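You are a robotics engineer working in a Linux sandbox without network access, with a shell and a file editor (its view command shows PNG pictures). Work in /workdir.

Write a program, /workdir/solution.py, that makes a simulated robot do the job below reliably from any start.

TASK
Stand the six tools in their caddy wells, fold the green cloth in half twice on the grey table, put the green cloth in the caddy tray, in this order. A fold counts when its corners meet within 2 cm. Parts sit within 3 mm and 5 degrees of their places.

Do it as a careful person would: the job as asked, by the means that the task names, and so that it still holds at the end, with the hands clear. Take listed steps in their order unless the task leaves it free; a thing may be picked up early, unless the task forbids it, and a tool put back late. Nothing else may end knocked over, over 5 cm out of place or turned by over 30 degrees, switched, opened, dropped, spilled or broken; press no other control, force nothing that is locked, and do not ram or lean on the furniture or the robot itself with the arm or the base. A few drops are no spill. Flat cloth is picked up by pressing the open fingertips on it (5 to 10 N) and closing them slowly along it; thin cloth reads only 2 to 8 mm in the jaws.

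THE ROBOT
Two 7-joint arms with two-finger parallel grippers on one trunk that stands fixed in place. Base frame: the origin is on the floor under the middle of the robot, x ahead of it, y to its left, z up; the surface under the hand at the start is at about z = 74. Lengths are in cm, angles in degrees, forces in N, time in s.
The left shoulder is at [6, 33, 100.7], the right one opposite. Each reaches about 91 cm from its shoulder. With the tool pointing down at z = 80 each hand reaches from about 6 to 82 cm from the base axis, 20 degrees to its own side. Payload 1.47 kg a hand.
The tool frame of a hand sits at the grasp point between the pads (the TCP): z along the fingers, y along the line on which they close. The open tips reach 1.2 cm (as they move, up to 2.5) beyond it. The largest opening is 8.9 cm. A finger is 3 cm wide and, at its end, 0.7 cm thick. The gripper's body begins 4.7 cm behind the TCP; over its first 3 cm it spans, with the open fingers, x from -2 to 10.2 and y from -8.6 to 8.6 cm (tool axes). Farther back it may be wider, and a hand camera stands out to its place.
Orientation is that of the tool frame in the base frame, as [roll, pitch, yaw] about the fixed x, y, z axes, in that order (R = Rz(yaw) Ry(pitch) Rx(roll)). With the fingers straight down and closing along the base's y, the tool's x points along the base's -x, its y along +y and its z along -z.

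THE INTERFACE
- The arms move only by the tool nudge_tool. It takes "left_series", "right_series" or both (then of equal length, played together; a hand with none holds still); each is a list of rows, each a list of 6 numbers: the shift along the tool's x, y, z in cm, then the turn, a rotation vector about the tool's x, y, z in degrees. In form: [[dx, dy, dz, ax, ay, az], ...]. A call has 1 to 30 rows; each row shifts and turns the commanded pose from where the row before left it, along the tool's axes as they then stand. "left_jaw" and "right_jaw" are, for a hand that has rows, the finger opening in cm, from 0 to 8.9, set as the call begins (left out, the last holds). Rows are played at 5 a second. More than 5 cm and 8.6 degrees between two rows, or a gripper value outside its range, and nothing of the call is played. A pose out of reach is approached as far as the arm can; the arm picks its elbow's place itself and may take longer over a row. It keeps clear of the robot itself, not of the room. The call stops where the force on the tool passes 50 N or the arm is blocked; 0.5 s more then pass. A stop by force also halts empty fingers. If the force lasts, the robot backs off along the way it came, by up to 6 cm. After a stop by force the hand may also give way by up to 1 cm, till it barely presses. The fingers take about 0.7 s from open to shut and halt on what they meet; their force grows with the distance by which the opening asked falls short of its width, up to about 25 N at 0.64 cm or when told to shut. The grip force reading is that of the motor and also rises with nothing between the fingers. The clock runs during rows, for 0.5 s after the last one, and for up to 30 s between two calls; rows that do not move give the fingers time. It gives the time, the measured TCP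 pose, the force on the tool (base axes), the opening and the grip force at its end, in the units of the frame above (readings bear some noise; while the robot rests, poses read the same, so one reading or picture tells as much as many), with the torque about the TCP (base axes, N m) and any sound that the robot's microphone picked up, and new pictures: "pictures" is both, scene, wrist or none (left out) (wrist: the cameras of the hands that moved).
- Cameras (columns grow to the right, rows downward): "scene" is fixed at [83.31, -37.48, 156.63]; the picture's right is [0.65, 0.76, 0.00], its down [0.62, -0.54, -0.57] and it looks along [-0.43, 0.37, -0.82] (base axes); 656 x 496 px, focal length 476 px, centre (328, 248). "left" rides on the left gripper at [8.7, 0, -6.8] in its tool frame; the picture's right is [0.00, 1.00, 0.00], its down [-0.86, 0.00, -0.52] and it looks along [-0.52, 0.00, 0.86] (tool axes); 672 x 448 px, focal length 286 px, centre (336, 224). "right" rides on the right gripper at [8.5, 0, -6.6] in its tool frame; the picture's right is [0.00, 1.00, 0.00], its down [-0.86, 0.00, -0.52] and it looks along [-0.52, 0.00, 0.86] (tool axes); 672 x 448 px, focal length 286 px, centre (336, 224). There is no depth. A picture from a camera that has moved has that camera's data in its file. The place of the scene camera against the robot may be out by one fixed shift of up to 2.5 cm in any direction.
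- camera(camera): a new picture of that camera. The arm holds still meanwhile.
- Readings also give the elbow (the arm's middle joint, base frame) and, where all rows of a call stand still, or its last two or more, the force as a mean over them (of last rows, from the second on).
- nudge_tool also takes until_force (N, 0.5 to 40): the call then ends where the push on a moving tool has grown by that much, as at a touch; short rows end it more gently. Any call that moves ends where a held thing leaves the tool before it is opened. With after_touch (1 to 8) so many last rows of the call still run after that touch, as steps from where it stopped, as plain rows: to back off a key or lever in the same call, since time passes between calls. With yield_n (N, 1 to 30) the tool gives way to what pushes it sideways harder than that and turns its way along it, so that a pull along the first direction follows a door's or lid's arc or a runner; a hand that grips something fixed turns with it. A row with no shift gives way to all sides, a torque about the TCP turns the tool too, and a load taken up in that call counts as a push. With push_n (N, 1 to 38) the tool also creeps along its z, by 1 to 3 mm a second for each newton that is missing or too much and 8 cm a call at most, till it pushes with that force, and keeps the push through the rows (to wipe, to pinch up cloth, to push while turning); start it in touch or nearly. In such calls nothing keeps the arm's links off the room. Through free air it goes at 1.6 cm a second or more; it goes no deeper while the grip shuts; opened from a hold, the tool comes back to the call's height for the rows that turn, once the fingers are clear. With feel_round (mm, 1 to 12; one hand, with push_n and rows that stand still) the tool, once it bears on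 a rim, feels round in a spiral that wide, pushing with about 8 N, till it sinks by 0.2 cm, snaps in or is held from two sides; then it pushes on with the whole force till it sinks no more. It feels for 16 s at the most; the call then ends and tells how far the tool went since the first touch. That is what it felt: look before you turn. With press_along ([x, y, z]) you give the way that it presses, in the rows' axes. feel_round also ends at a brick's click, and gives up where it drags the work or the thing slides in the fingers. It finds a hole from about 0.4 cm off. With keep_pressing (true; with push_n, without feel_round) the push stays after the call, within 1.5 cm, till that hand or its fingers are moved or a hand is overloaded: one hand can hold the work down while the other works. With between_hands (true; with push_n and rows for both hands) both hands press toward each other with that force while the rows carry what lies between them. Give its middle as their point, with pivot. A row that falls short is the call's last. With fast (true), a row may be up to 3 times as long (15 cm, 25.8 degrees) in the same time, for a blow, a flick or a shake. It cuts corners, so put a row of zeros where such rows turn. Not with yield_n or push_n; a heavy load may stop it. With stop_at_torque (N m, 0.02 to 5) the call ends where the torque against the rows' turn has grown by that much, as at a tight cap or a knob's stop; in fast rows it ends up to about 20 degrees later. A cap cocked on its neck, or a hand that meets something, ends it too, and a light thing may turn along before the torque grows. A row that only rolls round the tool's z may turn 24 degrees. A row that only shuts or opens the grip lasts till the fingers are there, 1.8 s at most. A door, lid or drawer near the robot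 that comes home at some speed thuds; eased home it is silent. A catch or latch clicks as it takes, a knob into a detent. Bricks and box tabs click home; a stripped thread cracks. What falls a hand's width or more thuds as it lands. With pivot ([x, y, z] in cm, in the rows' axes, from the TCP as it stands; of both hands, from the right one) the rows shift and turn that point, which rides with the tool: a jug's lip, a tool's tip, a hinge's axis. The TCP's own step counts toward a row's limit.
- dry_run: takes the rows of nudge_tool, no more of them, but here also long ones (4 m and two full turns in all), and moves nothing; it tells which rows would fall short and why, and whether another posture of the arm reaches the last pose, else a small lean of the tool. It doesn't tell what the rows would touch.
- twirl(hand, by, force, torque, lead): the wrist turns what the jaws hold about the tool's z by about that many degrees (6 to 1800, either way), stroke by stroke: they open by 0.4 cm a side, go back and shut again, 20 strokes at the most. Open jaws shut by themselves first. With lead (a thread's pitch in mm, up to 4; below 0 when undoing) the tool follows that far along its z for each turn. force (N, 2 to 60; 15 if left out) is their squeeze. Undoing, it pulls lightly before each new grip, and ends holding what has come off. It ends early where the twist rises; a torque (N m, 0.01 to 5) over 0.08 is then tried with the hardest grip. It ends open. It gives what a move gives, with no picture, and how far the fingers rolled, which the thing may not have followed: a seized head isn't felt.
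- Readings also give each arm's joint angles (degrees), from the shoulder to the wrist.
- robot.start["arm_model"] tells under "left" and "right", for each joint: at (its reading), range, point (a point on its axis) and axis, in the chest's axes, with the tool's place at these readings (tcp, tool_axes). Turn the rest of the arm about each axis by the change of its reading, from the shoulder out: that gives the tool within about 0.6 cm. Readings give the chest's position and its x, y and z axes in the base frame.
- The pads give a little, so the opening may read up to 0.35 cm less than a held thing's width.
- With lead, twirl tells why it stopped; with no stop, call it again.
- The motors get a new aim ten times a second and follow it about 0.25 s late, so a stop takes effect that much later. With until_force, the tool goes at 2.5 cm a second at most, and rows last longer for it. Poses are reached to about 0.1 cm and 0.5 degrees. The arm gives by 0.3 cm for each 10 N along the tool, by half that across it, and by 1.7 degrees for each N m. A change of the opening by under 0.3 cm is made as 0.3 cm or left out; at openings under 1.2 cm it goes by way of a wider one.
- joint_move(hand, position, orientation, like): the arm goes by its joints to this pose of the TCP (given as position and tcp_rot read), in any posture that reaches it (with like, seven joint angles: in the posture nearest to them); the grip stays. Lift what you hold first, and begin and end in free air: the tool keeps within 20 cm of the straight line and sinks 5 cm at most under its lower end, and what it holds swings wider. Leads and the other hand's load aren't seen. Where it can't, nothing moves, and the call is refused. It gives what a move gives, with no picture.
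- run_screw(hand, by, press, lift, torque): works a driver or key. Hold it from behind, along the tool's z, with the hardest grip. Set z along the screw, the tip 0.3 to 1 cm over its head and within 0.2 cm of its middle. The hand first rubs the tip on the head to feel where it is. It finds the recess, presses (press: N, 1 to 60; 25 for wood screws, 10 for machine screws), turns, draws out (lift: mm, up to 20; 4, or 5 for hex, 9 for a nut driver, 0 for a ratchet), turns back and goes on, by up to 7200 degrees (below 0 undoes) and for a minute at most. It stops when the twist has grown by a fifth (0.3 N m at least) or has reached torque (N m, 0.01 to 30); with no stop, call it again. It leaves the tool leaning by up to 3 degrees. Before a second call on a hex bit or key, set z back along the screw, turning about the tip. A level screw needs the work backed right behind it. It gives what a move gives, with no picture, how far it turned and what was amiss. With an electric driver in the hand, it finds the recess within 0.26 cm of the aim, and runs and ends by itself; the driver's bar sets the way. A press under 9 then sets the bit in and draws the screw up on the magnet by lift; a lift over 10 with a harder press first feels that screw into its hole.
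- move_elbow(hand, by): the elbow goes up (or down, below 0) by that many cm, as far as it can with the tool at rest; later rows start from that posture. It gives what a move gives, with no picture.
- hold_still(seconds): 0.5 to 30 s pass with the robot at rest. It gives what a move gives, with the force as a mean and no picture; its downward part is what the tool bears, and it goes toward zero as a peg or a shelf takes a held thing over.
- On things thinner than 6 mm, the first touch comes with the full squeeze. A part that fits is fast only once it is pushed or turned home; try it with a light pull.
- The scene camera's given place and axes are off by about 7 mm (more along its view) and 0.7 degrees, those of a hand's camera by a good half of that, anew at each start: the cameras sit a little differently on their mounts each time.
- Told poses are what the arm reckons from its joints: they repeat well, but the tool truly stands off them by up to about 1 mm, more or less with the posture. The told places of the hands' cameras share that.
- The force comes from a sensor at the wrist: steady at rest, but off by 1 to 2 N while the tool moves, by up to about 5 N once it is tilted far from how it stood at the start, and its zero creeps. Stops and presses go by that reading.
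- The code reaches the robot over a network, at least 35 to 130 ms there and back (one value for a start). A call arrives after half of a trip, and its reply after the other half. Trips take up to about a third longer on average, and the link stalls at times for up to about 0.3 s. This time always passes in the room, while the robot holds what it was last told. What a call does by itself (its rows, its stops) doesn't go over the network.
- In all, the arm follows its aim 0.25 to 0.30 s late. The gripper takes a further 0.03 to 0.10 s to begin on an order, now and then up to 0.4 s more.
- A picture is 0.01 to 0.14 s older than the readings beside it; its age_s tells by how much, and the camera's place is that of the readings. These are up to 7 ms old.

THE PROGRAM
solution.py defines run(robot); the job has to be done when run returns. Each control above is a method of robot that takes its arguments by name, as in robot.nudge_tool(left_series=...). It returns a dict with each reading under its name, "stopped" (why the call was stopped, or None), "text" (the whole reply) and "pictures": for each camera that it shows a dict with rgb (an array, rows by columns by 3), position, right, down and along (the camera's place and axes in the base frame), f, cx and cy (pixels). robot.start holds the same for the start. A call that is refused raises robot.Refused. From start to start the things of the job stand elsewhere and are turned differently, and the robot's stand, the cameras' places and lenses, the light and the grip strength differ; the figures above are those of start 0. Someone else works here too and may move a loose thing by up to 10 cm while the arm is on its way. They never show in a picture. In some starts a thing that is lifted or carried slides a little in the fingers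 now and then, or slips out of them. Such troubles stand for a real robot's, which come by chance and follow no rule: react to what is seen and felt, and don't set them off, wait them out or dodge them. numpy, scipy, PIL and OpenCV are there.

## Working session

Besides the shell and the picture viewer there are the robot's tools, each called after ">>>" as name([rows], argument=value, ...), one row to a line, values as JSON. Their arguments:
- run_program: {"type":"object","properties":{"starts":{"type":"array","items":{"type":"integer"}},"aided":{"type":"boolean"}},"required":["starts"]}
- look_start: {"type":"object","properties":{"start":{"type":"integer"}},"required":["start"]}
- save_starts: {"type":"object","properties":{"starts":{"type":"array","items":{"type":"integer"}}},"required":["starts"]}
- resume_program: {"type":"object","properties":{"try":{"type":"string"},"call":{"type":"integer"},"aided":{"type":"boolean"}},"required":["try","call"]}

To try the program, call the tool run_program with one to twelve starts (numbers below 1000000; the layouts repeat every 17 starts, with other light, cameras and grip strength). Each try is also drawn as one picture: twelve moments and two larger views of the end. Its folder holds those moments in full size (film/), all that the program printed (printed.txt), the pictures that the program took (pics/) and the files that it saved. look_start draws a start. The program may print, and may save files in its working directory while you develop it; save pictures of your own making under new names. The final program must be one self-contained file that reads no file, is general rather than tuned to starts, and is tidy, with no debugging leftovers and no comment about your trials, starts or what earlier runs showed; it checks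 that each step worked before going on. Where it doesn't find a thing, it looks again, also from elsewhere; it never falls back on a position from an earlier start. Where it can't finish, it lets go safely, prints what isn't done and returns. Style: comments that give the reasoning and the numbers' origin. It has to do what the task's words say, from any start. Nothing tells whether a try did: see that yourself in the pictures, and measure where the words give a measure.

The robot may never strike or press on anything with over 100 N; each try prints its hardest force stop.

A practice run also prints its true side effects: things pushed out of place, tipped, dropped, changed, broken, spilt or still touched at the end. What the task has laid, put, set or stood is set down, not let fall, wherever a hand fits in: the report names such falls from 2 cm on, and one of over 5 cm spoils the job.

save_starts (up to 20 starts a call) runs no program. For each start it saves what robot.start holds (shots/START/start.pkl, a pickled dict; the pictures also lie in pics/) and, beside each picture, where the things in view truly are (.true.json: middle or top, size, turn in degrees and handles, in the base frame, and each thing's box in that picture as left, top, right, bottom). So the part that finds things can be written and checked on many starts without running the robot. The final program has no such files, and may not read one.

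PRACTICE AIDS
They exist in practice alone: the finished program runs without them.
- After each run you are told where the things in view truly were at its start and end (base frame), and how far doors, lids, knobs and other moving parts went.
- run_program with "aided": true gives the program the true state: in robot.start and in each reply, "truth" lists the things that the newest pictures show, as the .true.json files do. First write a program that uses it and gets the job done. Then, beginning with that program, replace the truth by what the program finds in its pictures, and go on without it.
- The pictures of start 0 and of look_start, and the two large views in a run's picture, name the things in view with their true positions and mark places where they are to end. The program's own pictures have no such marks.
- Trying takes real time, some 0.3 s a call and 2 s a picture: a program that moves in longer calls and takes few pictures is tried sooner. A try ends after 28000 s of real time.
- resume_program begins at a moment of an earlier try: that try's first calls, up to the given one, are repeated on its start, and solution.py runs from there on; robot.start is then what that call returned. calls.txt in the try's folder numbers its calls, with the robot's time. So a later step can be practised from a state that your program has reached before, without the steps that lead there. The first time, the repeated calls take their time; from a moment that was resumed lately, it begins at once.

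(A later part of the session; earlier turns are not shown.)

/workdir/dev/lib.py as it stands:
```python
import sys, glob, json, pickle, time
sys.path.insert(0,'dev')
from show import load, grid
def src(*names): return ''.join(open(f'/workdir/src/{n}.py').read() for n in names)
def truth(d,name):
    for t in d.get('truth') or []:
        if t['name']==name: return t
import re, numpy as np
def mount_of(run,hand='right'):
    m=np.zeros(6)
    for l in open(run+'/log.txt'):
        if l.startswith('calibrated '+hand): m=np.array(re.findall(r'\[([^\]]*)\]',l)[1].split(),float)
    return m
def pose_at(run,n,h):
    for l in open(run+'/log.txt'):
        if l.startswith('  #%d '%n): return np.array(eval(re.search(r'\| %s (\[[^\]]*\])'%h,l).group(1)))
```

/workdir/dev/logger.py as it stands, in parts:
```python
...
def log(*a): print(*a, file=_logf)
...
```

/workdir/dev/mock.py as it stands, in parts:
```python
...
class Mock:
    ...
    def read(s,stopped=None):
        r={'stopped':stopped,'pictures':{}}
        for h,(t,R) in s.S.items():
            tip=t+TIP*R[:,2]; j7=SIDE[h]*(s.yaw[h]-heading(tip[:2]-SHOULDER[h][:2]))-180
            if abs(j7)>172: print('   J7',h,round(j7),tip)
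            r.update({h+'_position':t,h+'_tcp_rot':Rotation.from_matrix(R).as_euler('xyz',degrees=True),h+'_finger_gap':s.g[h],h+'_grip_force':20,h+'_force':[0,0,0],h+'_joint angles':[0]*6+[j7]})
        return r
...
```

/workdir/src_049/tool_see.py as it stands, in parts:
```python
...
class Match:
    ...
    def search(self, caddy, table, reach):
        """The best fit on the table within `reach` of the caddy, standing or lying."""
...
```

View /workdir/viz/a.png

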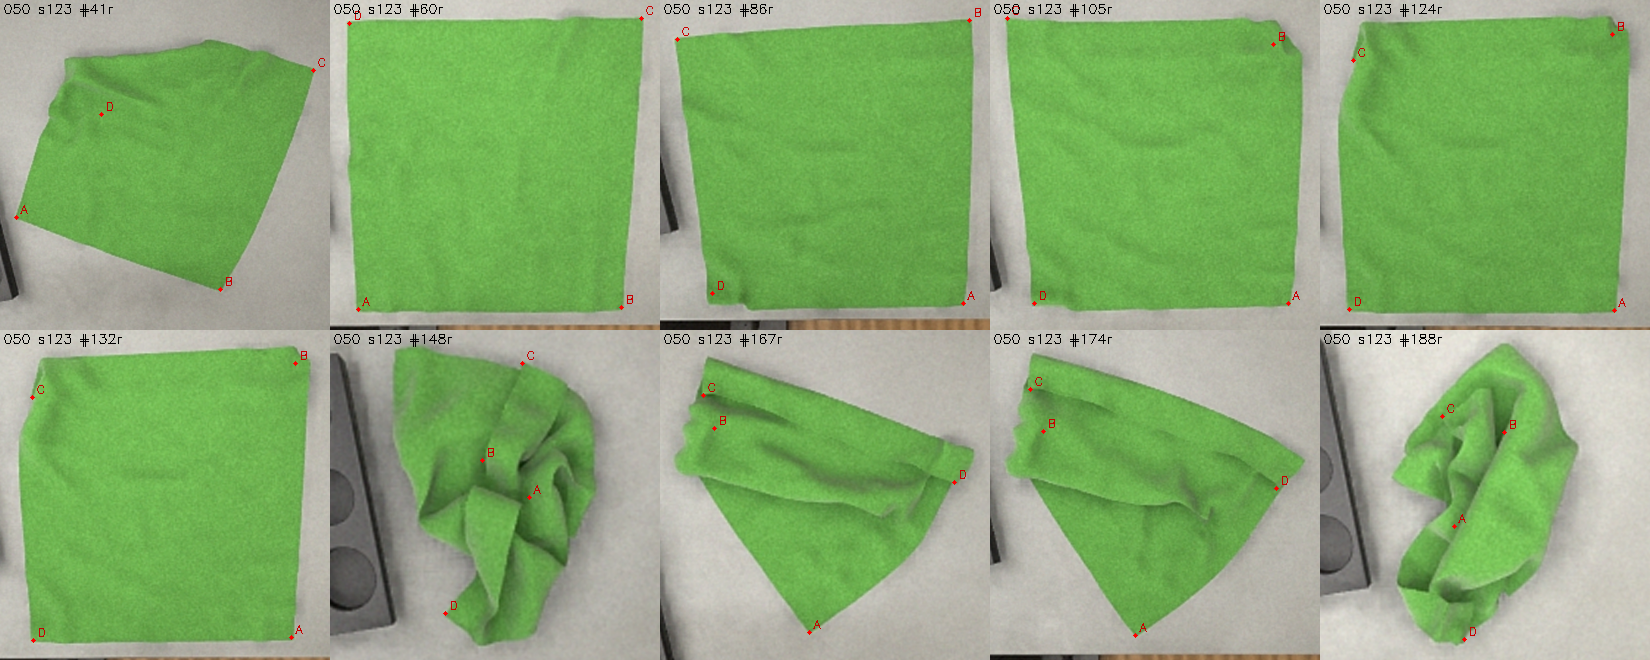

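```bash
cd /workdir && S=300 python3 dev/crop.py 6 049_start102:205,236 049_start103:182,211 049_start104:197,235 049_start105:232,263 049_start107:177,208 049_start109:188,219 049_start111:282,311 049_start114:172,202 049_start115:282,312 049_start116:183,213 049_start118:298,330; python3 - <<'E'
import re,glob,numpy as np,collections
n=0;low=[]
for d in sorted(glob.glob('runs/04[9]_start*')+glob.glob('runs/050_start*')+glob.glob('runs/03[67]_start*')):
    L=open(d+'/log.txt').read().split('\n')
    for i,l in enumerate(L):
        if l.startswith('  GRIP'):
            seq=[m for m in L[i-1:i+9] if m.startswith('  #')][:5]
            for h in 'lr':
                v=[re.search(r'\| %s \[.*?\] \d+ F\[.*?\] g([\d.]+) ([\d.]+)'%h,m) for m in seq]
                if not v[0]: continue
                v=[(float(x[1]),float(x[2])) for x in v if x]
                if v[0][0]<0.18: continue
                n+=1
                if v[0][1]<15 or min(x[0] for x in v[:4])<0.12: low.append((d[5:8],d[-3:],h,v[:4],[m for m in L[i:i+12] if m.startswith('SETB')]))
print(n,len(low))
for x in low: print(*x)
E
```

```text
22
543 249
036 rt0 r [(0.32, 11.1), (0.27, 10.4)] []
036 rt0 l [(0.32, 4.4), (0.2, 24.6), (0.15, 24.8)] []
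036 rt0 r [(0.36, 4.5), (0.15, 24.7), (0.15, 25.1), (0.15, 25.1)] []
036 rt0 r [(0.32, 3.5), (0.27, 2.1), (0.27, 2.4), (0.27, 3.1)] []
036 rt1 l [(0.32, 8.6), (0.29, 8.2), (0.29, 7.9), (0.29, 8.2)] []
036 rt1 r [(0.29, 4.8), (0.29, 4.9), (0.29, 5.1), (0.29, 5.1)] []
036 rt1 l [(0.29, 5.8), (0.29, 6.0), (0.29, 6.1), (0.29, 5.5)] []
036 rt1 l [(0.4, 4.0), (0.25, 23.4), (0.25, 23.1), (0.25, 22.8)] []
036 rt1 r [(0.36, 3.5), (0.29, 2.8), (0.29, 2.6), (0.29, 3.2)] []
036 t10 r [(0.76, 7.4), (0.23, 27.8)] []
036 t10 l [(0.36, 6.8), (0.36, 7.3), (0.36, 6.7), (0.36, 6.7)] []
036 t10 l [(0.33, 3.6), (0.23, 27.6), (0.23, 27.8), (0.23, 27.9)] []
036 t10 r [(0.26, 4.4), (0.26, 4.7), (0.26, 4.4), (0.26, 5.0)] []
036 t10 r [(0.26, 7.0), (0.26, 7.2), (0.26, 7.4), (0.26, 7.6)] []
036 t10 r [(0.36, 3.2), (0.23, 28.0), (0.23, 28.2), (0.23, 28.0)] []
036 t10 l [(0.49, 5.4), (0.23, 27.6), (0.23, 27.5), (0.23, 28.0)] []
036 t11 l [(0.42, 8.9), (0.23, 4.8), (0.19, 3.6), (0.19, 4.3)] []
036 t11 r [(0.34, 8.5), (0.34, 8.0), (0.34, 7.9), (0.34, 7.9)] []
036 t11 l [(0.46, 3.5), (0.23, 28.0)] []
036 t11 l [(0.27, 7.6), (0.27, 7.4), (0.27, 7.9), (0.27, 7.3)] []
036 t11 r [(0.27, 4.4), (0.27, 4.1)] []
036 t13 r [(0.54, 3.8), (0.24, 28.0)] []
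036 t13 r [(0.37, 3.1), (0.24, 27.6)] []
036 t13 r [(0.44, 2.8), (0.24, 27.6), (0.24, 28.4), (0.24, 28.1)] []
036 t15 l [(0.6, 6.7), (0.2, 27.1), (0.2, 26.4), (0.2, 27.1)] []
036 t15 l [(0.28, 10.6), (0.28, 10.6), (0.28, 10.5), (0.28, 10.3)] []
036 t15 r [(0.2, 6.6), (0.2, 6.1), (0.2, 6.8), (0.2, 6.1)] []
036 rt2 l [(0.29, 4.8), (0.29, 5.7), (0.29, 5.5), (0.29, 5.4)] []
036 rt2 r [(0.36, 3.6), (0.23, 28.0), (0.23, 27.4), (0.23, 27.7)] []
036 rt2 l [(0.29, 5.2), (0.29, 5.4), (0.29, 4.6), (0.29, 4.9)] []
036 rt3 r [(0.28, 8.0), (0.28, 7.5), (0.28, 6.9), (0.28, 6.8)] []
036 rt3 r [(0.28, 6.2), (0.28, 6.0), (0.28, 6.6), (0.28, 7.1)] []
036 rt5 r [(0.56, 3.5), (0.24, 27.5), (0.24, 28.4), (0.24, 27.7)] []
036 rt5 l [(0.44, 5.0), (0.4, 3.4), (0.4, 3.1), (0.4, 2.9)] []
036 rt5 r [(0.44, 2.6), (0.24, 27.9), (0.24, 27.7), (0.24, 28.2)] []
036 rt5 l [(0.32, 3.7), (0.28, 2.9), (0.28, 2.5), (0.28, 2.9)] []
036 rt5 r [(0.48, 8.3), (0.48, 7.5), (0.44, 7.1), (0.48, 7.9)] []
036 rt6 r [(0.29, 5.6), (0.29, 6.4)] []
036 rt6 l [(0.29, 2.9), (0.29, 3.2), (0.29, 2.6), (0.29, 2.6)] []
036 rt6 r [(0.29, 5.9), (0.29, 6.0), (0.29, 5.5), (0.29, 5.6)] []
036 rt6 r [(0.29, 3.9), (0.29, 3.8), (0.29, 4.0), (0.29, 4.1)] []
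036 rt7 l [(0.57, 2.1), (0.24, 22.9), (0.24, 22.9)] []
036 rt7 r [(0.27, 8.4), (0.24, 8.1), (0.24, 8.0), (0.24, 7.5)] []
036 rt7 l [(0.41, 4.6), (0.35, 2.6), (0.27, 23.1), (0.27, 23.0)] []
036 rt7 r [(0.49, 2.8), (0.24, 23.4), (0.24, 23.4), (0.24, 22.8)] []
036 rt8 l [(0.24, 12.4), (0.24, 12.0), (0.24, 12.5), (0.24, 12.5)] []
036 rt8 r [(0.45, 3.0), (0.24, 27.8), (0.24, 27.8), (0.24, 27.9)] []
037 rt0 r [(0.32, 10.3), (0.27, 9.7)] []
037 rt0 l [(0.36, 8.4), (0.24, 5.4), (0.24, 4.8)] []
037 rt0 l [(0.48, 3.0), (0.15, 24.4), (0.15, 24.9), (0.15, 24.8)] []
037 rt0 r [(0.27, 4.0), (0.27, 4.1), (0.27, 4.2), (0.27, 5.0)] []
037 rt0 l [(0.27, 6.6), (0.27, 7.2), (0.27, 6.5), (0.27, 6.4)] []
037 rt0 r [(0.27, 5.3), (0.27, 5.4), (0.27, 5.2), (0.27, 5.2)] []
037 rt0 r [(0.36, 9.2), (0.36, 8.7), (0.36, 9.0), (0.36, 9.0)] []
037 t10 r [(0.26, 5.7), (0.23, 4.8)] []
037 t10 l [(0.69, 5.7), (0.33, 27.9), (0.33, 28.1), (0.33, 28.4)] []
037 t10 l [(0.26, 7.1), (0.26, 6.9)] []
037 t10 r [(0.36, 3.3), (0.23, 28.2), (0.23, 27.7), (0.23, 28.1)] []
037 t10 l [(0.26, 7.0), (0.26, 7.2), (0.26, 7.2), (0.26, 7.8)] []
037 t10 l [(0.23, 7.4), (0.23, 7.2), (0.23, 7.0), (0.23, 6.8)] []
037 t10 r [(0.26, 4.6), (0.26, 4.3), (0.26, 4.6), (0.26, 4.4)] []
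037 t10 l [(0.26, 2.7), (0.23, 27.5), (0.23, 28.1), (0.23, 28.4)] []
037 t10 r [(0.26, 4.3), (0.26, 5.2), (0.26, 4.4), (0.26, 5.0)] []
037 t12 l [(0.33, 11.5), (0.27, 11.0), (0.27, 10.6)] []
037 t12 l [(0.27, 6.4), (0.27, 6.8), (0.24, 5.9), (0.24, 6.0)] []
037 t12 l [(0.36, 5.4), (0.27, 3.8), (0.24, 3.1), (0.24, 3.3)] []
037 t12 r [(0.48, 2.8), (0.21, 27.1), (0.21, 27.4), (0.21, 27.0)] []
037 t12 l [(0.24, 8.9), (0.24, 9.9), (0.24, 9.1), (0.24, 8.9)] []
037 t13 r [(0.31, 2.8), (0.27, 2.4)] []
037 t13 l [(0.68, 14.6), (0.65, 12.1), (0.61, 11.7), (0.61, 11.5)] []
037 t13 l [(0.44, 8.2), (0.27, 4.2), (0.27, 4.2), (0.27, 4.3)] []
037 t13 r [(0.37, 4.9), (0.37, 3.7), (0.37, 4.1), (0.37, 4.2)] []
037 t15 l [(0.47, 3.6), (0.15, 26.9), (0.15, 26.8), (0.15, 27.1)] []
037 t15 l [(0.28, 3.7), (0.28, 4.0), (0.28, 3.9), (0.28, 3.7)] []
037 t15 r [(0.28, 5.2), (0.28, 5.3), (0.28, 5.6), (0.28, 5.3)] []
037 t15 l [(0.35, 3.5), (0.25, 26.6), (0.25, 27.1), (0.25, 27.1)] []
037 t16 r [(0.77, 8.4), (0.31, 27.8), (0.31, 28.1), (0.31, 28.1)] []
037 t16 l [(0.29, 6.2), (0.29, 6.6), (0.29, 7.2), (0.29, 6.8)] []
037 t16 r [(0.29, 6.4), (0.29, 5.4), (0.29, 6.0), (0.29, 6.2)] []
037 t16 l [(0.31, 4.5), (0.29, 3.2), (0.29, 3.0), (0.29, 2.9)] []
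037 t16 r [(0.29, 7.9), (0.29, 7.7), (0.29, 7.8), (0.29, 7.4)] []
037 t16 l [(0.29, 6.7), (0.29, 7.2), (0.29, 6.9), (0.29, 6.7)] []
037 rt2 r [(0.23, 11.0), (0.23, 11.4), (0.23, 11.3), (0.23, 11.7)] []
037 rt2 l [(0.6, 4.1), (0.23, 27.8), (0.23, 27.9), (0.23, 28.1)] []
037 rt2 r [(0.39, 3.3), (0.23, 28.0), (0.23, 27.9), (0.23, 27.5)] []
037 rt3 l [(0.24, 12.2), (0.24, 11.5), (0.28, 11.8), (0.28, 11.6)] []
037 rt3 l [(0.71, 7.9), (0.24, 27.7), (0.24, 27.9), (0.24, 28.4)] []
037 rt6 l [(0.43, 4.9), (0.25, 27.4), (0.25, 28.2), (0.25, 27.8)] []
037 rt7 r [(0.27, 8.8), (0.24, 7.7), (0.24, 7.7), (0.24, 7.4)] []
037 rt7 l [(0.41, 5.3), (0.41, 5.0)] []
037 rt7 r [(0.27, 10.3), (0.27, 9.5), (0.27, 10.0), (0.27, 9.3)] []
037 rt7 l [(0.32, 5.7), (0.32, 4.8), (0.32, 4.8), (0.32, 5.1)] []
037 rt7 r [(0.32, 5.1), (0.27, 4.3), (0.24, 3.6), (0.27, 4.6)] []
037 rt7 l [(0.32, 2.9), (0.24, 22.4), (0.24, 23.0), (0.24, 23.4)] []
037 rt7 r [(0.51, 4.4), (0.19, 23.2), (0.19, 22.6), (0.19, 23.0)] []
037 rt7 r [(0.32, 2.8), (0.24, 22.6), (0.24, 22.8), (0.24, 22.9)] []
037 rt8 l [(0.35, 2.6), (0.24, 27.9), (0.24, 28.2), (0.24, 27.8)] []
037 rt8 r [(0.28, 9.1), (0.28, 7.5), (0.28, 8.4), (0.28, 8.8)] []
049 102 l [(0.32, 9.9), (0.24, 7.3), (0.24, 7.3)] []
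049 102 r [(0.28, 13.3), (0.28, 13.1), (0.28, 12.6), (0.28, 12.9)] []
049 102 l [(0.41, 2.8), (0.24, 28.1), (0.24, 27.9), (0.24, 28.5)] []
049 102 r [(0.76, 8.9), (0.24, 28.2), (0.24, 27.9), (0.24, 27.8)] []
049 103 l [(0.38, 6.5), (0.32, 5.0), (0.29, 4.0)] []
049 103 l [(0.29, 3.6), (0.29, 4.0), (0.29, 3.7), (0.29, 3.2)] []
049 103 r [(0.29, 4.7), (0.29, 4.8), (0.29, 4.5), (0.29, 4.1)] []
049 103 r [(0.32, 4.1), (0.29, 3.7), (0.29, 3.7), (0.29, 3.9)] []
049 104 r [(0.24, 4.3), (0.24, 3.9), (0.24, 3.5), (0.24, 4.3)] []
049 104 r [(0.28, 3.2), (0.28, 2.8), (0.28, 3.0), (0.28, 2.7)] []
049 105 l [(0.48, 2.8), (0.16, 23.0), (0.16, 22.6), (0.16, 22.8)] []
049 105 l [(0.28, 6.1), (0.23, 5.3), (0.23, 5.1), (0.23, 5.0)] []
049 106 l [(0.28, 13.5), (0.28, 12.3), (0.23, 12.7), (0.28, 12.4)] []
049 106 l [(0.28, 3.0), (0.28, 2.9), (0.28, 3.2), (0.28, 2.6)] []
049 106 l [(0.71, 10.3), (0.21, 28.1), (0.21, 28.0), (0.21, 27.3)] []
049 106 l [(0.32, 3.3), (0.12, 27.7), (0.05, 27.8), (0.0, 22.7)] ['SETBACK the cloth slipped out']
049 106 r [(0.48, 4.1), (0.23, 28.2), (0.23, 27.8), (0.23, 28.1)] ['SETBACK the cloth slipped out']
049 106 l [(0.48, 7.2), (0.44, 6.5), (0.39, 5.3), (0.39, 5.3)] []
049 106 l [(0.28, 13.0), (0.23, 11.9), (0.23, 12.2), (0.23, 12.0)] []
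049 106 r [(0.69, 6.7), (0.39, 28.5), (0.39, 27.5), (0.39, 27.9)] []
049 107 l [(0.29, 6.5), (0.29, 6.3)] []
049 107 r [(0.44, 2.9), (0.29, 27.5), (0.29, 28.0), (0.29, 28.0)] []
049 109 l [(0.48, 7.0), (0.24, 28.1), (0.24, 28.0), (0.24, 28.0)] []
049 109 r [(0.8, 11.6), (0.24, 27.5), (0.24, 27.8), (0.24, 27.8)] []
049 109 l [(0.27, 5.3), (0.27, 4.9), (0.27, 4.2), (0.27, 4.7)] []
049 109 r [(0.27, 4.6), (0.27, 4.7), (0.27, 5.0), (0.27, 5.2)] []
049 111 r [(0.29, 7.8), (0.29, 7.8), (0.29, 8.0), (0.29, 8.4)] []
049 111 l [(0.29, 12.8), (0.29, 12.3), (0.23, 11.5), (0.23, 11.1)] []
049 111 l [(0.29, 4.3), (0.29, 3.2), (0.29, 3.3), (0.29, 3.3)] []
049 111 r [(0.29, 4.2), (0.29, 4.4), (0.29, 3.9), (0.29, 4.0)] []
049 111 l [(0.47, 2.6), (0.23, 27.0), (0.23, 26.6), (0.23, 27.0)] []
049 111 r [(0.23, 9.2), (0.23, 9.2), (0.23, 9.3), (0.23, 9.4)] []
049 111 r [(0.29, 3.6), (0.29, 3.8), (0.29, 3.6), (0.29, 3.7)] []
049 111 l [(0.36, 3.3), (0.23, 27.3), (0.23, 26.7), (0.23, 27.0)] []
049 111 r [(0.39, 3.3), (0.23, 26.7), (0.23, 26.3), (0.23, 26.8)] []
049 111 l [(0.44, 4.4), (0.39, 3.6), (0.23, 27.2), (0.23, 27.1)] []
049 111 r [(0.68, 3.4), (0.23, 26.8), (0.23, 27.2), (0.23, 27.0)] []
049 114 l [(0.41, 6.4), (0.31, 5.3), (0.29, 3.8)] []
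049 114 l [(0.53, 3.4), (0.24, 27.1), (0.24, 27.1), (0.24, 26.6)] []
049 115 l [(0.56, 3.1), (0.24, 28.5), (0.24, 28.3), (0.24, 28.4)] []
049 115 l [(0.28, 5.0), (0.28, 4.9), (0.28, 4.7), (0.28, 4.3)] []
049 115 r [(0.28, 4.0), (0.28, 3.4), (0.28, 3.6), (0.28, 3.8)] []
049 115 r [(0.28, 3.5), (0.28, 4.3), (0.28, 4.2), (0.28, 3.9)] []
049 115 l [(0.28, 2.8), (0.28, 2.7), (0.28, 2.4), (0.28, 2.9)] []
049 115 r [(0.28, 6.1), (0.28, 6.4), (0.28, 6.1), (0.28, 6.8)] []
049 115 l [(0.28, 2.7), (0.28, 2.8), (0.28, 2.6), (0.28, 2.9)] []
049 115 r [(0.2, 6.3), (0.2, 6.0), (0.2, 5.7), (0.2, 5.8)] []
049 116 l [(0.25, 3.5), (0.15, 28.4), (0.15, 28.1)] []
049 116 r [(0.33, 3.1), (0.25, 27.7), (0.25, 27.8), (0.25, 27.6)] []
049 116 l [(0.33, 6.0), (0.28, 4.7), (0.28, 5.4), (0.28, 4.6)] []
049 118 l [(0.29, 4.0), (0.29, 3.3), (0.29, 3.0), (0.29, 3.4)] []
049 118 r [(0.29, 5.8), (0.29, 5.6), (0.29, 6.3), (0.29, 6.1)] []
049 118 l [(0.32, 4.0), (0.29, 3.4), (0.29, 2.9), (0.29, 3.2)] []
049 118 r [(0.29, 4.0), (0.29, 4.2), (0.29, 4.5), (0.29, 4.6)] []
049 118 l [(0.29, 6.5), (0.29, 6.6), (0.29, 6.1), (0.29, 6.0)] []
049 118 l [(0.29, 5.9), (0.29, 5.1), (0.29, 5.5), (0.29, 5.2)] []
049 118 r [(0.29, 3.5), (0.29, 3.0), (0.29, 2.7), (0.29, 3.4)] []
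049 118 l [(0.29, 5.2), (0.29, 4.5), (0.29, 4.2), (0.29, 4.8)] []
049 118 r [(0.29, 6.0), (0.29, 5.8), (0.29, 6.0), (0.29, 6.5)] []
049 118 l [(0.35, 3.5), (0.24, 27.6), (0.24, 28.0), (0.24, 28.0)] []
050 111 l [(0.36, 3.7), (0.36, 3.0), (0.23, 26.3), (0.23, 26.9)] []
050 111 l [(0.31, 5.3), (0.29, 5.3), (0.29, 4.8), (0.29, 5.4)] []
050 111 r [(0.29, 6.9), (0.29, 6.1), (0.29, 6.3), (0.29, 6.1)] []
050 111 l [(0.6, 14.0), (0.47, 26.7), (0.47, 26.4), (0.47, 26.9)] []
050 111 l [(0.39, 3.4), (0.29, 27.1), (0.23, 26.3), (0.23, 26.7)] []
050 111 r [(0.65, 13.6), (0.36, 6.6), (0.36, 6.7), (0.36, 6.3)] []
050 111 l [(0.36, 3.2), (0.29, 26.5), (0.29, 27.0), (0.29, 26.6)] []
050 115 r [(0.24, 11.7), (0.2, 11.9)] []
050 115 r [(0.32, 2.9), (0.24, 27.7), (0.24, 27.8), (0.24, 27.7)] []
050 115 r [(0.36, 4.1), (0.36, 3.9), (0.36, 3.4), (0.36, 3.5)] []
050 115 l [(0.6, 4.9), (0.2, 27.7), (0.2, 27.3)] []
050 115 l [(0.48, 3.3), (0.2, 27.6), (0.2, 27.7), (0.2, 28.0)] []
050 115 r [(0.36, 4.5), (0.28, 3.2), (0.28, 2.7), (0.32, 3.2)] []
050 115 l [(0.28, 5.2), (0.28, 5.1), (0.28, 5.4), (0.28, 4.8)] []
050 118 r [(0.61, 3.2), (0.24, 27.5), (0.24, 27.4), (0.24, 28.5)] []
050 118 l [(0.4, 5.9), (0.4, 6.1), (0.4, 5.6), (0.4, 5.3)] []
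050 118 l [(0.56, 5.4), (0.56, 5.0), (0.51, 4.9), (0.51, 4.3)] []
050 118 l [(0.29, 4.3), (0.29, 4.1), (0.29, 4.3), (0.29, 4.1)] []
050 118 r [(0.32, 4.7), (0.29, 4.5), (0.29, 3.5), (0.29, 3.8)] []
050 119 r [(0.28, 12.4), (0.28, 13.0)] []
050 119 r [(0.28, 4.9), (0.28, 4.2)] []
050 119 l [(0.28, 11.5), (0.28, 11.0), (0.28, 10.6), (0.28, 10.6)] []
050 119 l [(0.32, 2.4), (0.24, 27.3), (0.24, 27.7), (0.24, 27.7)] []
050 119 r [(0.28, 13.4), (0.28, 13.2), (0.24, 12.6), (0.24, 12.6)] []
050 119 l [(0.84, 5.7), (0.0, 20.7), (0.0, 21.4), (0.0, 20.7)] ['SETBACK the cloth slipped out']
050 119 l [(0.4, 10.7), (0.36, 9.2), (0.36, 8.7), (0.36, 9.1)] []
050 119 r [(0.32, 11.4), (0.32, 11.7), (0.32, 11.4), (0.32, 11.2)] []
050 119 r [(0.6, 5.0), (0.28, 27.9), (0.28, 27.5), (0.28, 27.7)] []
050 123 l [(0.32, 3.3), (0.28, 2.5), (0.28, 2.8), (0.28, 2.8)] []
050 123 l [(0.4, 4.4), (0.24, 27.9), (0.24, 28.3), (0.24, 27.4)] []
050 123 r [(0.24, 4.3), (0.2, 3.8), (0.2, 2.8), (0.24, 3.9)] []
050 123 l [(0.28, 3.7), (0.28, 3.7), (0.28, 4.1), (0.28, 3.9)] []
050 123 r [(0.28, 5.1), (0.2, 3.4), (0.2, 2.9), (0.08, 0.1)] ['SETBACK the cloth slipped out']
050 123 r [(0.64, 2.7), (0.2, 26.7), (0.2, 26.2), (0.2, 26.4)] []
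050 123 l [(0.24, 3.5), (0.08, 28.0), (0.0, 22.8), (0.0, 22.8)] ['SETBACK stopped in row 14 (left hand): the held thing left the tool; the commanded pose is now the measured one']
050 123 l [(0.36, 4.5), (0.32, 2.9), (0.24, 28.1), (0.24, 27.8)] []
050 123 l [(0.48, 7.1), (0.48, 7.1), (0.44, 6.9), (0.44, 6.9)] []
050 123 r [(0.24, 11.1), (0.24, 11.2), (0.24, 10.6), (0.24, 10.8)] []
050 128 r [(0.29, 9.2), (0.29, 8.7), (0.29, 8.5), (0.29, 9.0)] []
050 128 r [(0.35, 3.2), (0.24, 22.3), (0.24, 21.9), (0.24, 21.5)] []
050 128 l [(0.45, 5.0), (0.35, 3.7), (0.35, 3.3), (0.35, 3.6)] []
050 128 r [(0.4, 2.9), (0.24, 22.2), (0.24, 22.1), (0.24, 21.8)] []
050 128 r [(0.45, 3.5), (0.24, 21.8), (0.24, 21.6), (0.24, 21.9)] []
050 128 l [(0.29, 7.2), (0.29, 6.9), (0.29, 6.8), (0.29, 6.8)] []
050 128 r [(0.67, 14.7), (0.67, 14.6), (0.51, 22.2), (0.48, 21.2)] []
050 128 l [(0.51, 4.0), (0.24, 22.0), (0.24, 21.9), (0.24, 21.4)] []
050 128 r [(0.4, 3.8), (0.35, 3.9), (0.35, 4.1), (0.35, 3.8)] []
050 128 r [(0.35, 2.9), (0.35, 2.3), (0.32, 2.3), (0.32, 2.2)] []
050 131 l [(0.28, 6.5), (0.24, 5.2), (0.24, 4.7), (0.24, 4.8)] []
050 131 l [(0.32, 3.0), (0.16, 28.2), (0.16, 27.7), (0.16, 27.9)] []
050 131 l [(0.2, 7.1), (0.2, 6.4), (0.2, 6.4), (0.2, 6.7)] []
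050 131 l [(0.28, 4.2), (0.28, 4.5), (0.28, 4.8), (0.28, 4.4)] []
050 131 r [(0.32, 3.5), (0.24, 27.9), (0.24, 27.8), (0.24, 27.9)] []
050 131 l [(0.28, 4.7), (0.28, 5.4), (0.28, 5.5), (0.28, 5.5)] []
050 132 r [(0.26, 11.7), (0.26, 11.7)] []
050 132 l [(0.36, 5.7), (0.26, 4.1), (0.26, 4.3), (0.26, 3.4)] []
050 132 l [(0.43, 5.3), (0.23, 27.9), (0.23, 27.6), (0.23, 28.1)] []
050 132 l [(0.26, 7.4), (0.26, 7.2), (0.26, 7.9), (0.26, 8.5)] []
050 132 r [(0.26, 4.8), (0.26, 3.9), (0.26, 4.6), (0.26, 4.5)] []
050 132 l [(0.26, 5.3), (0.26, 4.8), (0.26, 4.7), (0.26, 4.9)] []
050 135 r [(0.28, 9.1), (0.28, 9.0), (0.28, 8.6), (0.28, 9.0)] []
050 135 r [(0.65, 14.3), (0.25, 5.7), (0.25, 5.6), (0.25, 5.3)] []
050 135 l [(0.35, 3.4), (0.28, 2.3), (0.28, 2.3), (0.28, 2.1)] []
050 135 r [(0.4, 2.8), (0.25, 20.9), (0.25, 21.0), (0.25, 21.0)] []
050 135 r [(0.33, 1.9), (0.25, 20.8), (0.25, 21.0), (0.25, 21.3)] []
050 135 l [(0.6, 13.6), (0.55, 12.8), (0.6, 12.7), (0.55, 12.6)] []
050 135 r [(0.75, 11.7), (0.68, 10.5), (0.65, 9.5), (0.68, 10.1)] []
050 135 l [(0.55, 3.7), (0.53, 2.6), (0.53, 1.9), (0.53, 2.3)] []
050 135 l [(0.35, 3.4), (0.33, 2.9), (0.33, 2.0), (0.33, 2.6)] []
050 135 r [(0.65, 5.8), (0.33, 20.9), (0.33, 20.9), (0.33, 21.4)] []
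050 135 l [(0.47, 4.6), (0.45, 4.1), (0.45, 3.5), (0.45, 4.0)] []
050 135 r [(0.47, 6.3), (0.35, 4.0), (0.33, 3.1), (0.35, 3.3)] []
050 145 l [(0.44, 6.0), (0.41, 3.9), (0.41, 3.9), (0.41, 4.0)] []
050 145 r [(0.27, 8.7), (0.27, 9.1), (0.27, 9.3), (0.27, 9.7)] []
050 145 r [(0.53, 4.0), (0.24, 27.7), (0.24, 28.2), (0.24, 28.3)] []
050 145 l [(0.56, 3.4), (0.24, 27.8), (0.24, 28.2), (0.24, 28.2)] []
050 145 r [(0.68, 7.5), (0.24, 27.9), (0.24, 27.5), (0.24, 27.7)] []
050 145 l [(0.27, 12.5), (0.27, 12.7), (0.27, 12.3), (0.27, 12.3)] []
050 145 r [(0.77, 7.1), (0.24, 28.2), (0.24, 27.5), (0.24, 27.7)] []
050 145 r [(0.44, 3.1), (0.2, 28.2), (0.15, 28.2), (0.15, 27.6)] []
050 149 l [(0.31, 4.5), (0.27, 3.8), (0.27, 4.1), (0.27, 4.0)] []
050 149 l [(0.51, 5.1), (0.27, 27.9), (0.27, 28.3), (0.27, 27.8)] []
050 149 l [(0.27, 6.6), (0.27, 5.5), (0.27, 6.1), (0.27, 5.5)] []
050 149 r [(0.37, 4.1), (0.31, 3.5), (0.24, 27.9), (0.24, 28.0)] []
050 152 l [(0.32, 5.3), (0.24, 3.9)] []
050 152 r [(0.27, 3.2), (0.27, 3.3), (0.27, 3.0), (0.27, 2.6)] []
050 152 r [(0.65, 2.0), (0.24, 20.9), (0.24, 20.9), (0.24, 20.9)] []
050 152 r [(0.27, 4.4), (0.27, 5.0), (0.27, 4.1), (0.27, 4.5)] []
050 152 l [(0.27, 4.9), (0.27, 5.4), (0.27, 4.8), (0.27, 4.9)] []
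050 152 r [(0.49, 3.8), (0.24, 20.5), (0.24, 21.2), (0.24, 20.9)] []
050 152 l [(0.41, 3.6), (0.24, 21.0), (0.24, 20.6), (0.24, 21.1)] []
```

View /workdir/viz/a.png

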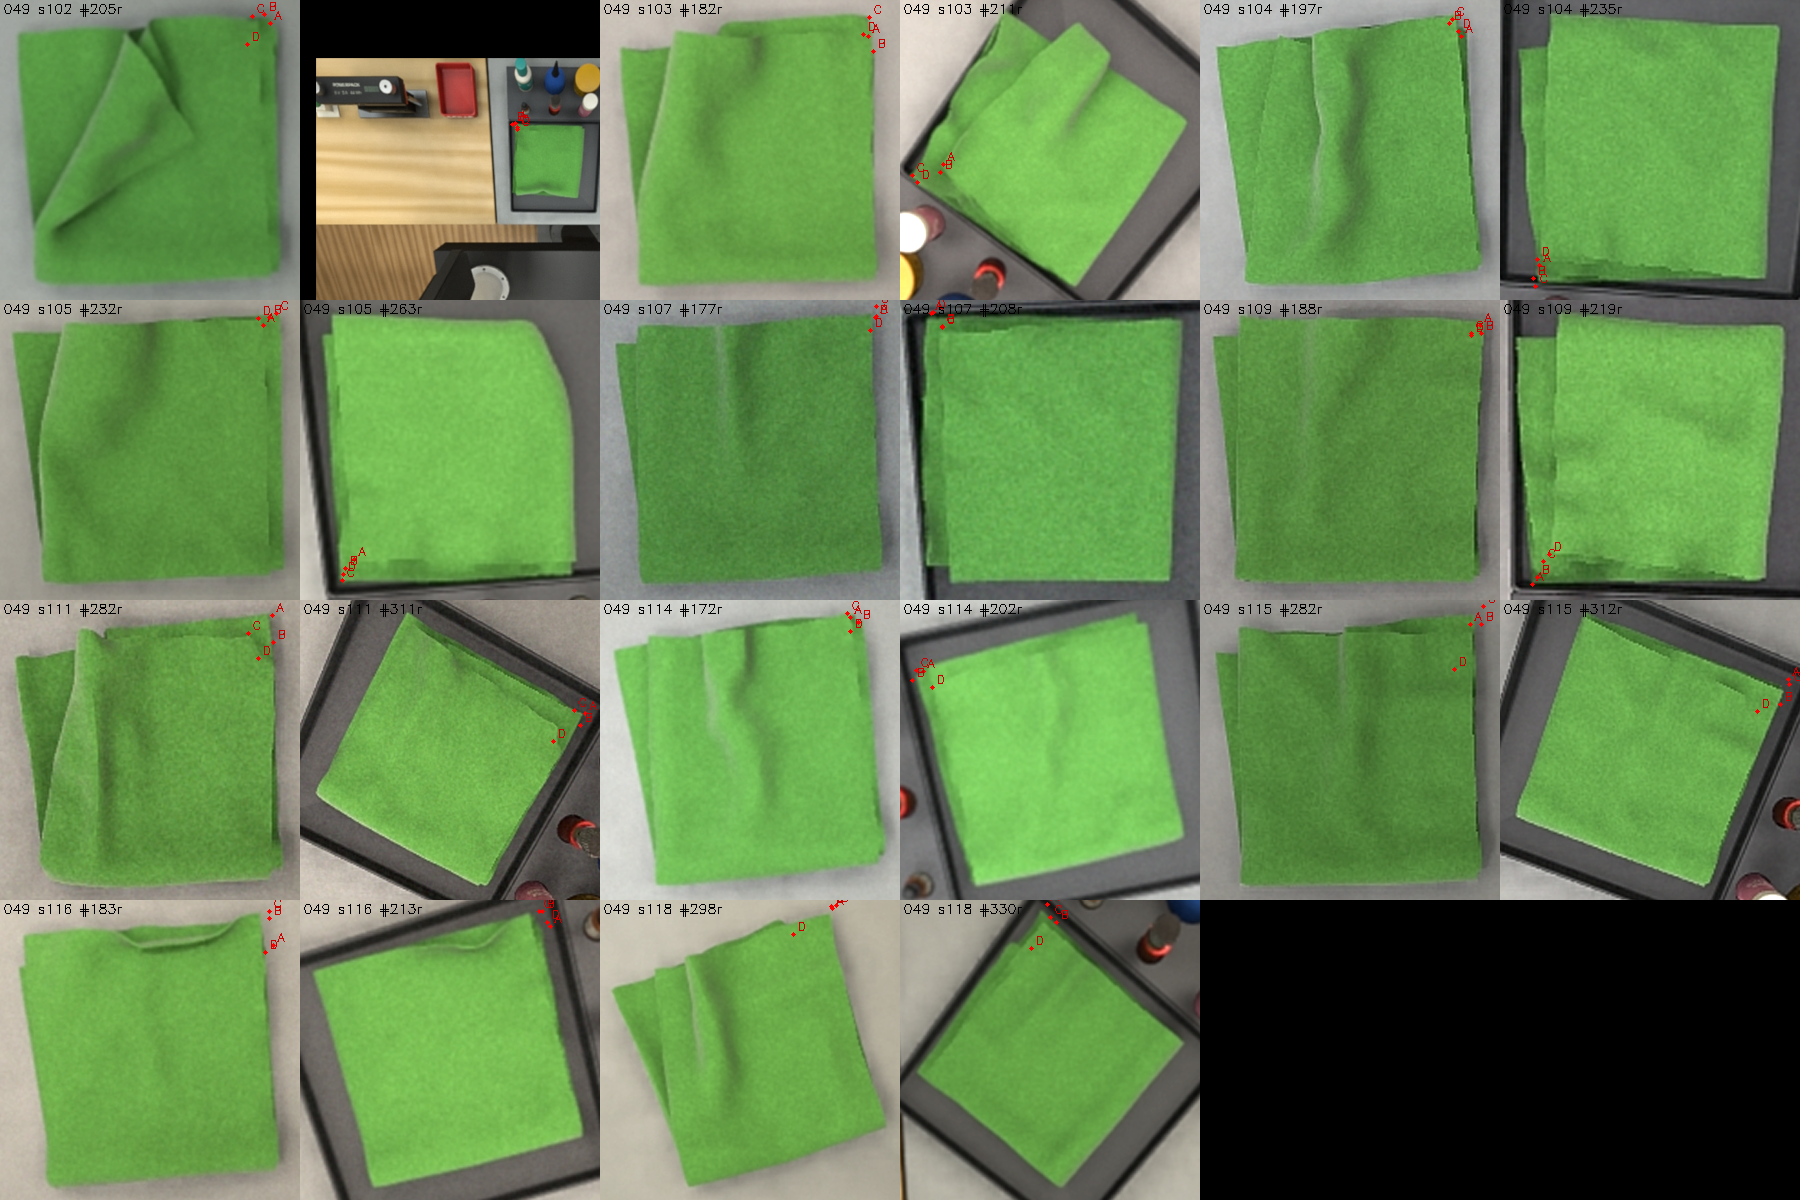

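```bash
cd /workdir && cat dev/lib.py | head -40; cat src/view.py | sed -n 1,115p; cat dev/t_ear2.py | head -30
```

```text
import sys, glob, json, pickle, time
sys.path.insert(0,'dev')
from show import load, grid
def src(*names): return ''.join(open(f'/workdir/src/{n}.py').read() for n in names)
def truth(d,name):
    for t in d.get('truth') or []:
        if t['name']==name: return t
import re, numpy as np
def mount_of(run,hand='right'):
    m=np.zeros(6)
    for l in open(run+'/log.txt'):
        if l.startswith('calibrated '+hand): m=np.array(re.findall(r'\[([^\]]*)\]',l)[1].split(),float)
    return m
def pose_at(run,n,h):
    for l in open(run+'/log.txt'):
        if l.startswith('  #%d '%n): return np.array(eval(re.search(r'\| %s (\[[^\]]*\])'%h,l).group(1)))


# ---------------------------------------------------------------------------
# Pictures
# ---------------------------------------------------------------------------

TABLE = 74.0  # the level of the grey table's top


def on_level(xy, z):
    xy = np.asarray(xy, float)
    return np.concatenate([xy, np.full(xy.shape[:-1] + (1,), z)], axis=-1)


def sample(image, pixels):
    """The image's values at (column, row) places of any shape."""
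    flat = np.clip(pixels.reshape(-1, 2), -2, 4000).astype(np.float32)
    padded = np.zeros((-len(flat) % 1024 + len(flat), 2), np.float32)
    padded[:len(flat)] = flat
    values = cv2.remap(image, padded.reshape(-1, 1024, 2), None, cv2.INTER_LINEAR, borderMode=cv2.BORDER_REPLICATE)
    return values.reshape(-1, *image.shape[2:])[:len(flat)].reshape(pixels.shape[:-1] + image.shape[2:])


class View:
    """One picture of a hand camera, balanced so that the grey table reads about (1, 1, 1)."""

    def __init__(self, picture, mount=np.zeros(6)):
        self.told_origin = np.array(picture["position"], float)
        self.told_axes = np.column_stack([picture["right"], picture["down"], picture["along"]])
        self.set_mount(mount)
        self.focal = picture["f"]
        self.centre = np.array([picture["cx"], picture["cy"]]) - 0.5
        rgb = picture["rgb"].astype(np.float32)
        self.size = np.array(rgb.shape[1::-1])

        # The greys ahead of the robot's own dark base (x > 25) are the table's and the caddy's.
        some = rgb[::4, ::4]
        ahead = self.on_plane(4 * np.indices(some.shape[:2])[::-1].transpose(1, 2, 0), TABLE)[..., 0] > 25
        grey = some[ahead & (np.ptp(some, axis=2) < 0.32 * some.max(axis=2)) & (some.max(axis=2) > 45)]
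        if len(grey) < 100:
            grey = np.full((1, 3), 140.0)
        self.rgb = rgb / np.float32(np.median(grey / grey[:, 1:2], axis=0) * np.percentile(grey[:, 1], 80))
        self.shade = cv2.GaussianBlur(np.log(self.rgb.mean(axis=2) + 0.08), (0, 0), 0.7)
        self.maps = {}
        self.clear = np.ones(rgb.shape[:2], np.float32)  # 0 where the hand's own fingers are

    def hide_fingers(self, tips, tool_axes, opening):
        for box, side in itertools.product(hand_boxes(opening)[:3], (1, -1)):
            corners = np.array(list(itertools.product(*box.T))) * (1, side, 1) + (0, -0.1 * side, 0.1)
            outline = np.clip(self.pixels(tips + corners @ tool_axes.T), -3000, 3000)
            cv2.fillConvexPoly(self.clear, cv2.convexHull(outline.astype(np.int32)), 0.0)

    def set_mount(self, mount):
        """Correct the camera's told place by a shift (cm) and a turn (degrees) in its own axes."""
        self.origin = self.told_origin + self.told_axes @ mount[:3]
        self.axes = self.told_axes @ Rotation.from_rotvec(mount[3:], degrees=True).as_matrix()

    def pixels(self, points):
        local = (np.asarray(points) - self.origin) @ self.axes
        return self.centre + self.focal * local[..., :2] / np.maximum(local[..., 2:], 1e-3)

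    def on_plane(self, pixels, z):
        """Where the pixels' rays meet the level z, as x, y."""
        flat = (np.asarray(pixels, float) - self.centre) / self.focal
        rays = flat @ self.axes[:, :2].T + self.axes[:, 2]
        return self.origin[:2] + rays[..., :2] * (z - self.origin[2]) / np.minimum(rays[..., 2:], -1e-3)

    def inside(self, pixels, margin=2):
        return np.all((pixels >= margin) & (pixels <= self.size - 1 - margin), axis=-1)


def strongest_step(image, pixels, normals, within):
    """Where the image rises most steeply along each normal, `within` pixels either way, and how steeply."""
    offsets = np.arange(-within - 0.5, within + 0.75, 0.5)
    line = sample(image, pixels[:, None] + offsets[:, None] * normals[:, None])
    slope = line[:, 2:] - line[:, :-2]
    peak = np.clip(np.argmax(slope, axis=1), 1, slope.shape[1] - 2)
    before, at, after = (slope[np.arange(len(peak)), peak + k] for k in (-1, 0, 1))
    fine = np.clip((before - after) / np.minimum(2 * (before - 2 * at + after), -1e-6), -1, 1)
    found = pixels + (offsets[peak + 1] + 0.5 * fine)[:, None] * normals
    return found, np.where((at >= before) & (at >= after), at, 0.0)


class Table:
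    """The grey table's near and left edges, which run along the base's axes, from all views so far."""

    def __init__(self):
        self.xs, self.ys = np.arange(10, 60, 0.5), np.arange(-50, 55, 0.5)
        self.cells = np.stack(np.meshgrid(self.xs, self.ys, indexing="ij"), axis=-1)
        self.seen, self.grey = np.zeros((2,) + self.cells.shape[:2])
        self.near = self.left = None

    def add(self, view, caddy):
        pixels = view.pixels(on_level(self.cells, TABLE))
        rgb = sample(cv2.blur(view.rgb, (3, 3)), pixels)
        bright = rgb.max(axis=2)
        # The caddy and the cloth hide the table; the floor and the bench are wood, the robot's base is dark.
        seen = view.inside(pixels) & (sample(view.clear, pixels) > 0.5) & (caddy.outside(self.cells) > 1.5)
        seen &= rgb[..., 1] < 1.15 * rgb[..., ::2].max(axis=2)
        self.seen += seen
        self.grey += seen & (np.ptp(rgb, axis=2) < 0.17 * bright) & (bright > 0.6)
        # Each edge is where it parts the grey cells from the others best.
        surplus = np.sign(2 * self.grey - self.seen)
        self.left = self.ys[np.argmax(np.cumsum(surplus[self.xs > 28].sum(axis=0)))]
        self.left = max(self.left, caddy.corners()[:, 1].max())  # the caddy may stand flush with that edge
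        self.near = self.xs[np.argmin(np.cumsum(surplus[:, self.ys < self.left].sum(axis=1)))] + 0.5

    def inside(self, xy):
        """How far the points lie inside these two edges."""
        xy = np.asarray(xy, float)
        return np.minimum(xy[..., 0] - self.near, self.left - xy[..., 1])
from lib import *
exec(src('motion','view','caddy','tool_see','cloth_see','work'))
rows=[]
for run in sorted(glob.glob('runs/04[4-9]_start*')):
    for l in open(run+'/log.txt'):
        if l.startswith('== spread') and int(l.split()[2])>915:
            n=int(l.split()[-1]); f=f'{run}/r{n:03d}.pkl'
            if not glob.glob(f): continue
            d=load(f); t=truth(d,'green cloth')
            if not t: continue
            o=Outline(View(d['pictures']['right'],mount_of(run)),TABLE+0.12); box=o.box(np.array([0,-1.])); C=np.array(t['own_corners'])
            L=(C[:,:2]-box.middle)@box.axes.T
            for e in ((-1,-1),(-1,1),(1,1),(1,-1)):
                m,b=box.corner(*e); k=np.argmax(L@e); out=unit(e); on=box.points@out
                w=[np.ptp(box.points[on>on.max()-dd]@across(out)) for dd in (0.3,0.6)]
                # true: how far the tip lies inside the outermost outline, along the diagonal
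                rows.append((run[5:],n,'ABCD'[k],on.max()-L[k]@out,C[k,2]-74,b,*w,dist(m,L[k])))
rows.sort(key=lambda r:-r[6])
for r in rows[:50]: print('%s %d %s depth %.1f z %.1f blunt %.2f w %.1f %.1f off %.1f'%r)
print(len(rows)); print('missed:')
for r in rows[50:]:
    if r[8]>1.3: print('%s %d %s depth %.1f z %.1f blunt %.2f w %.1f %.1f off %.1f'%r)
```

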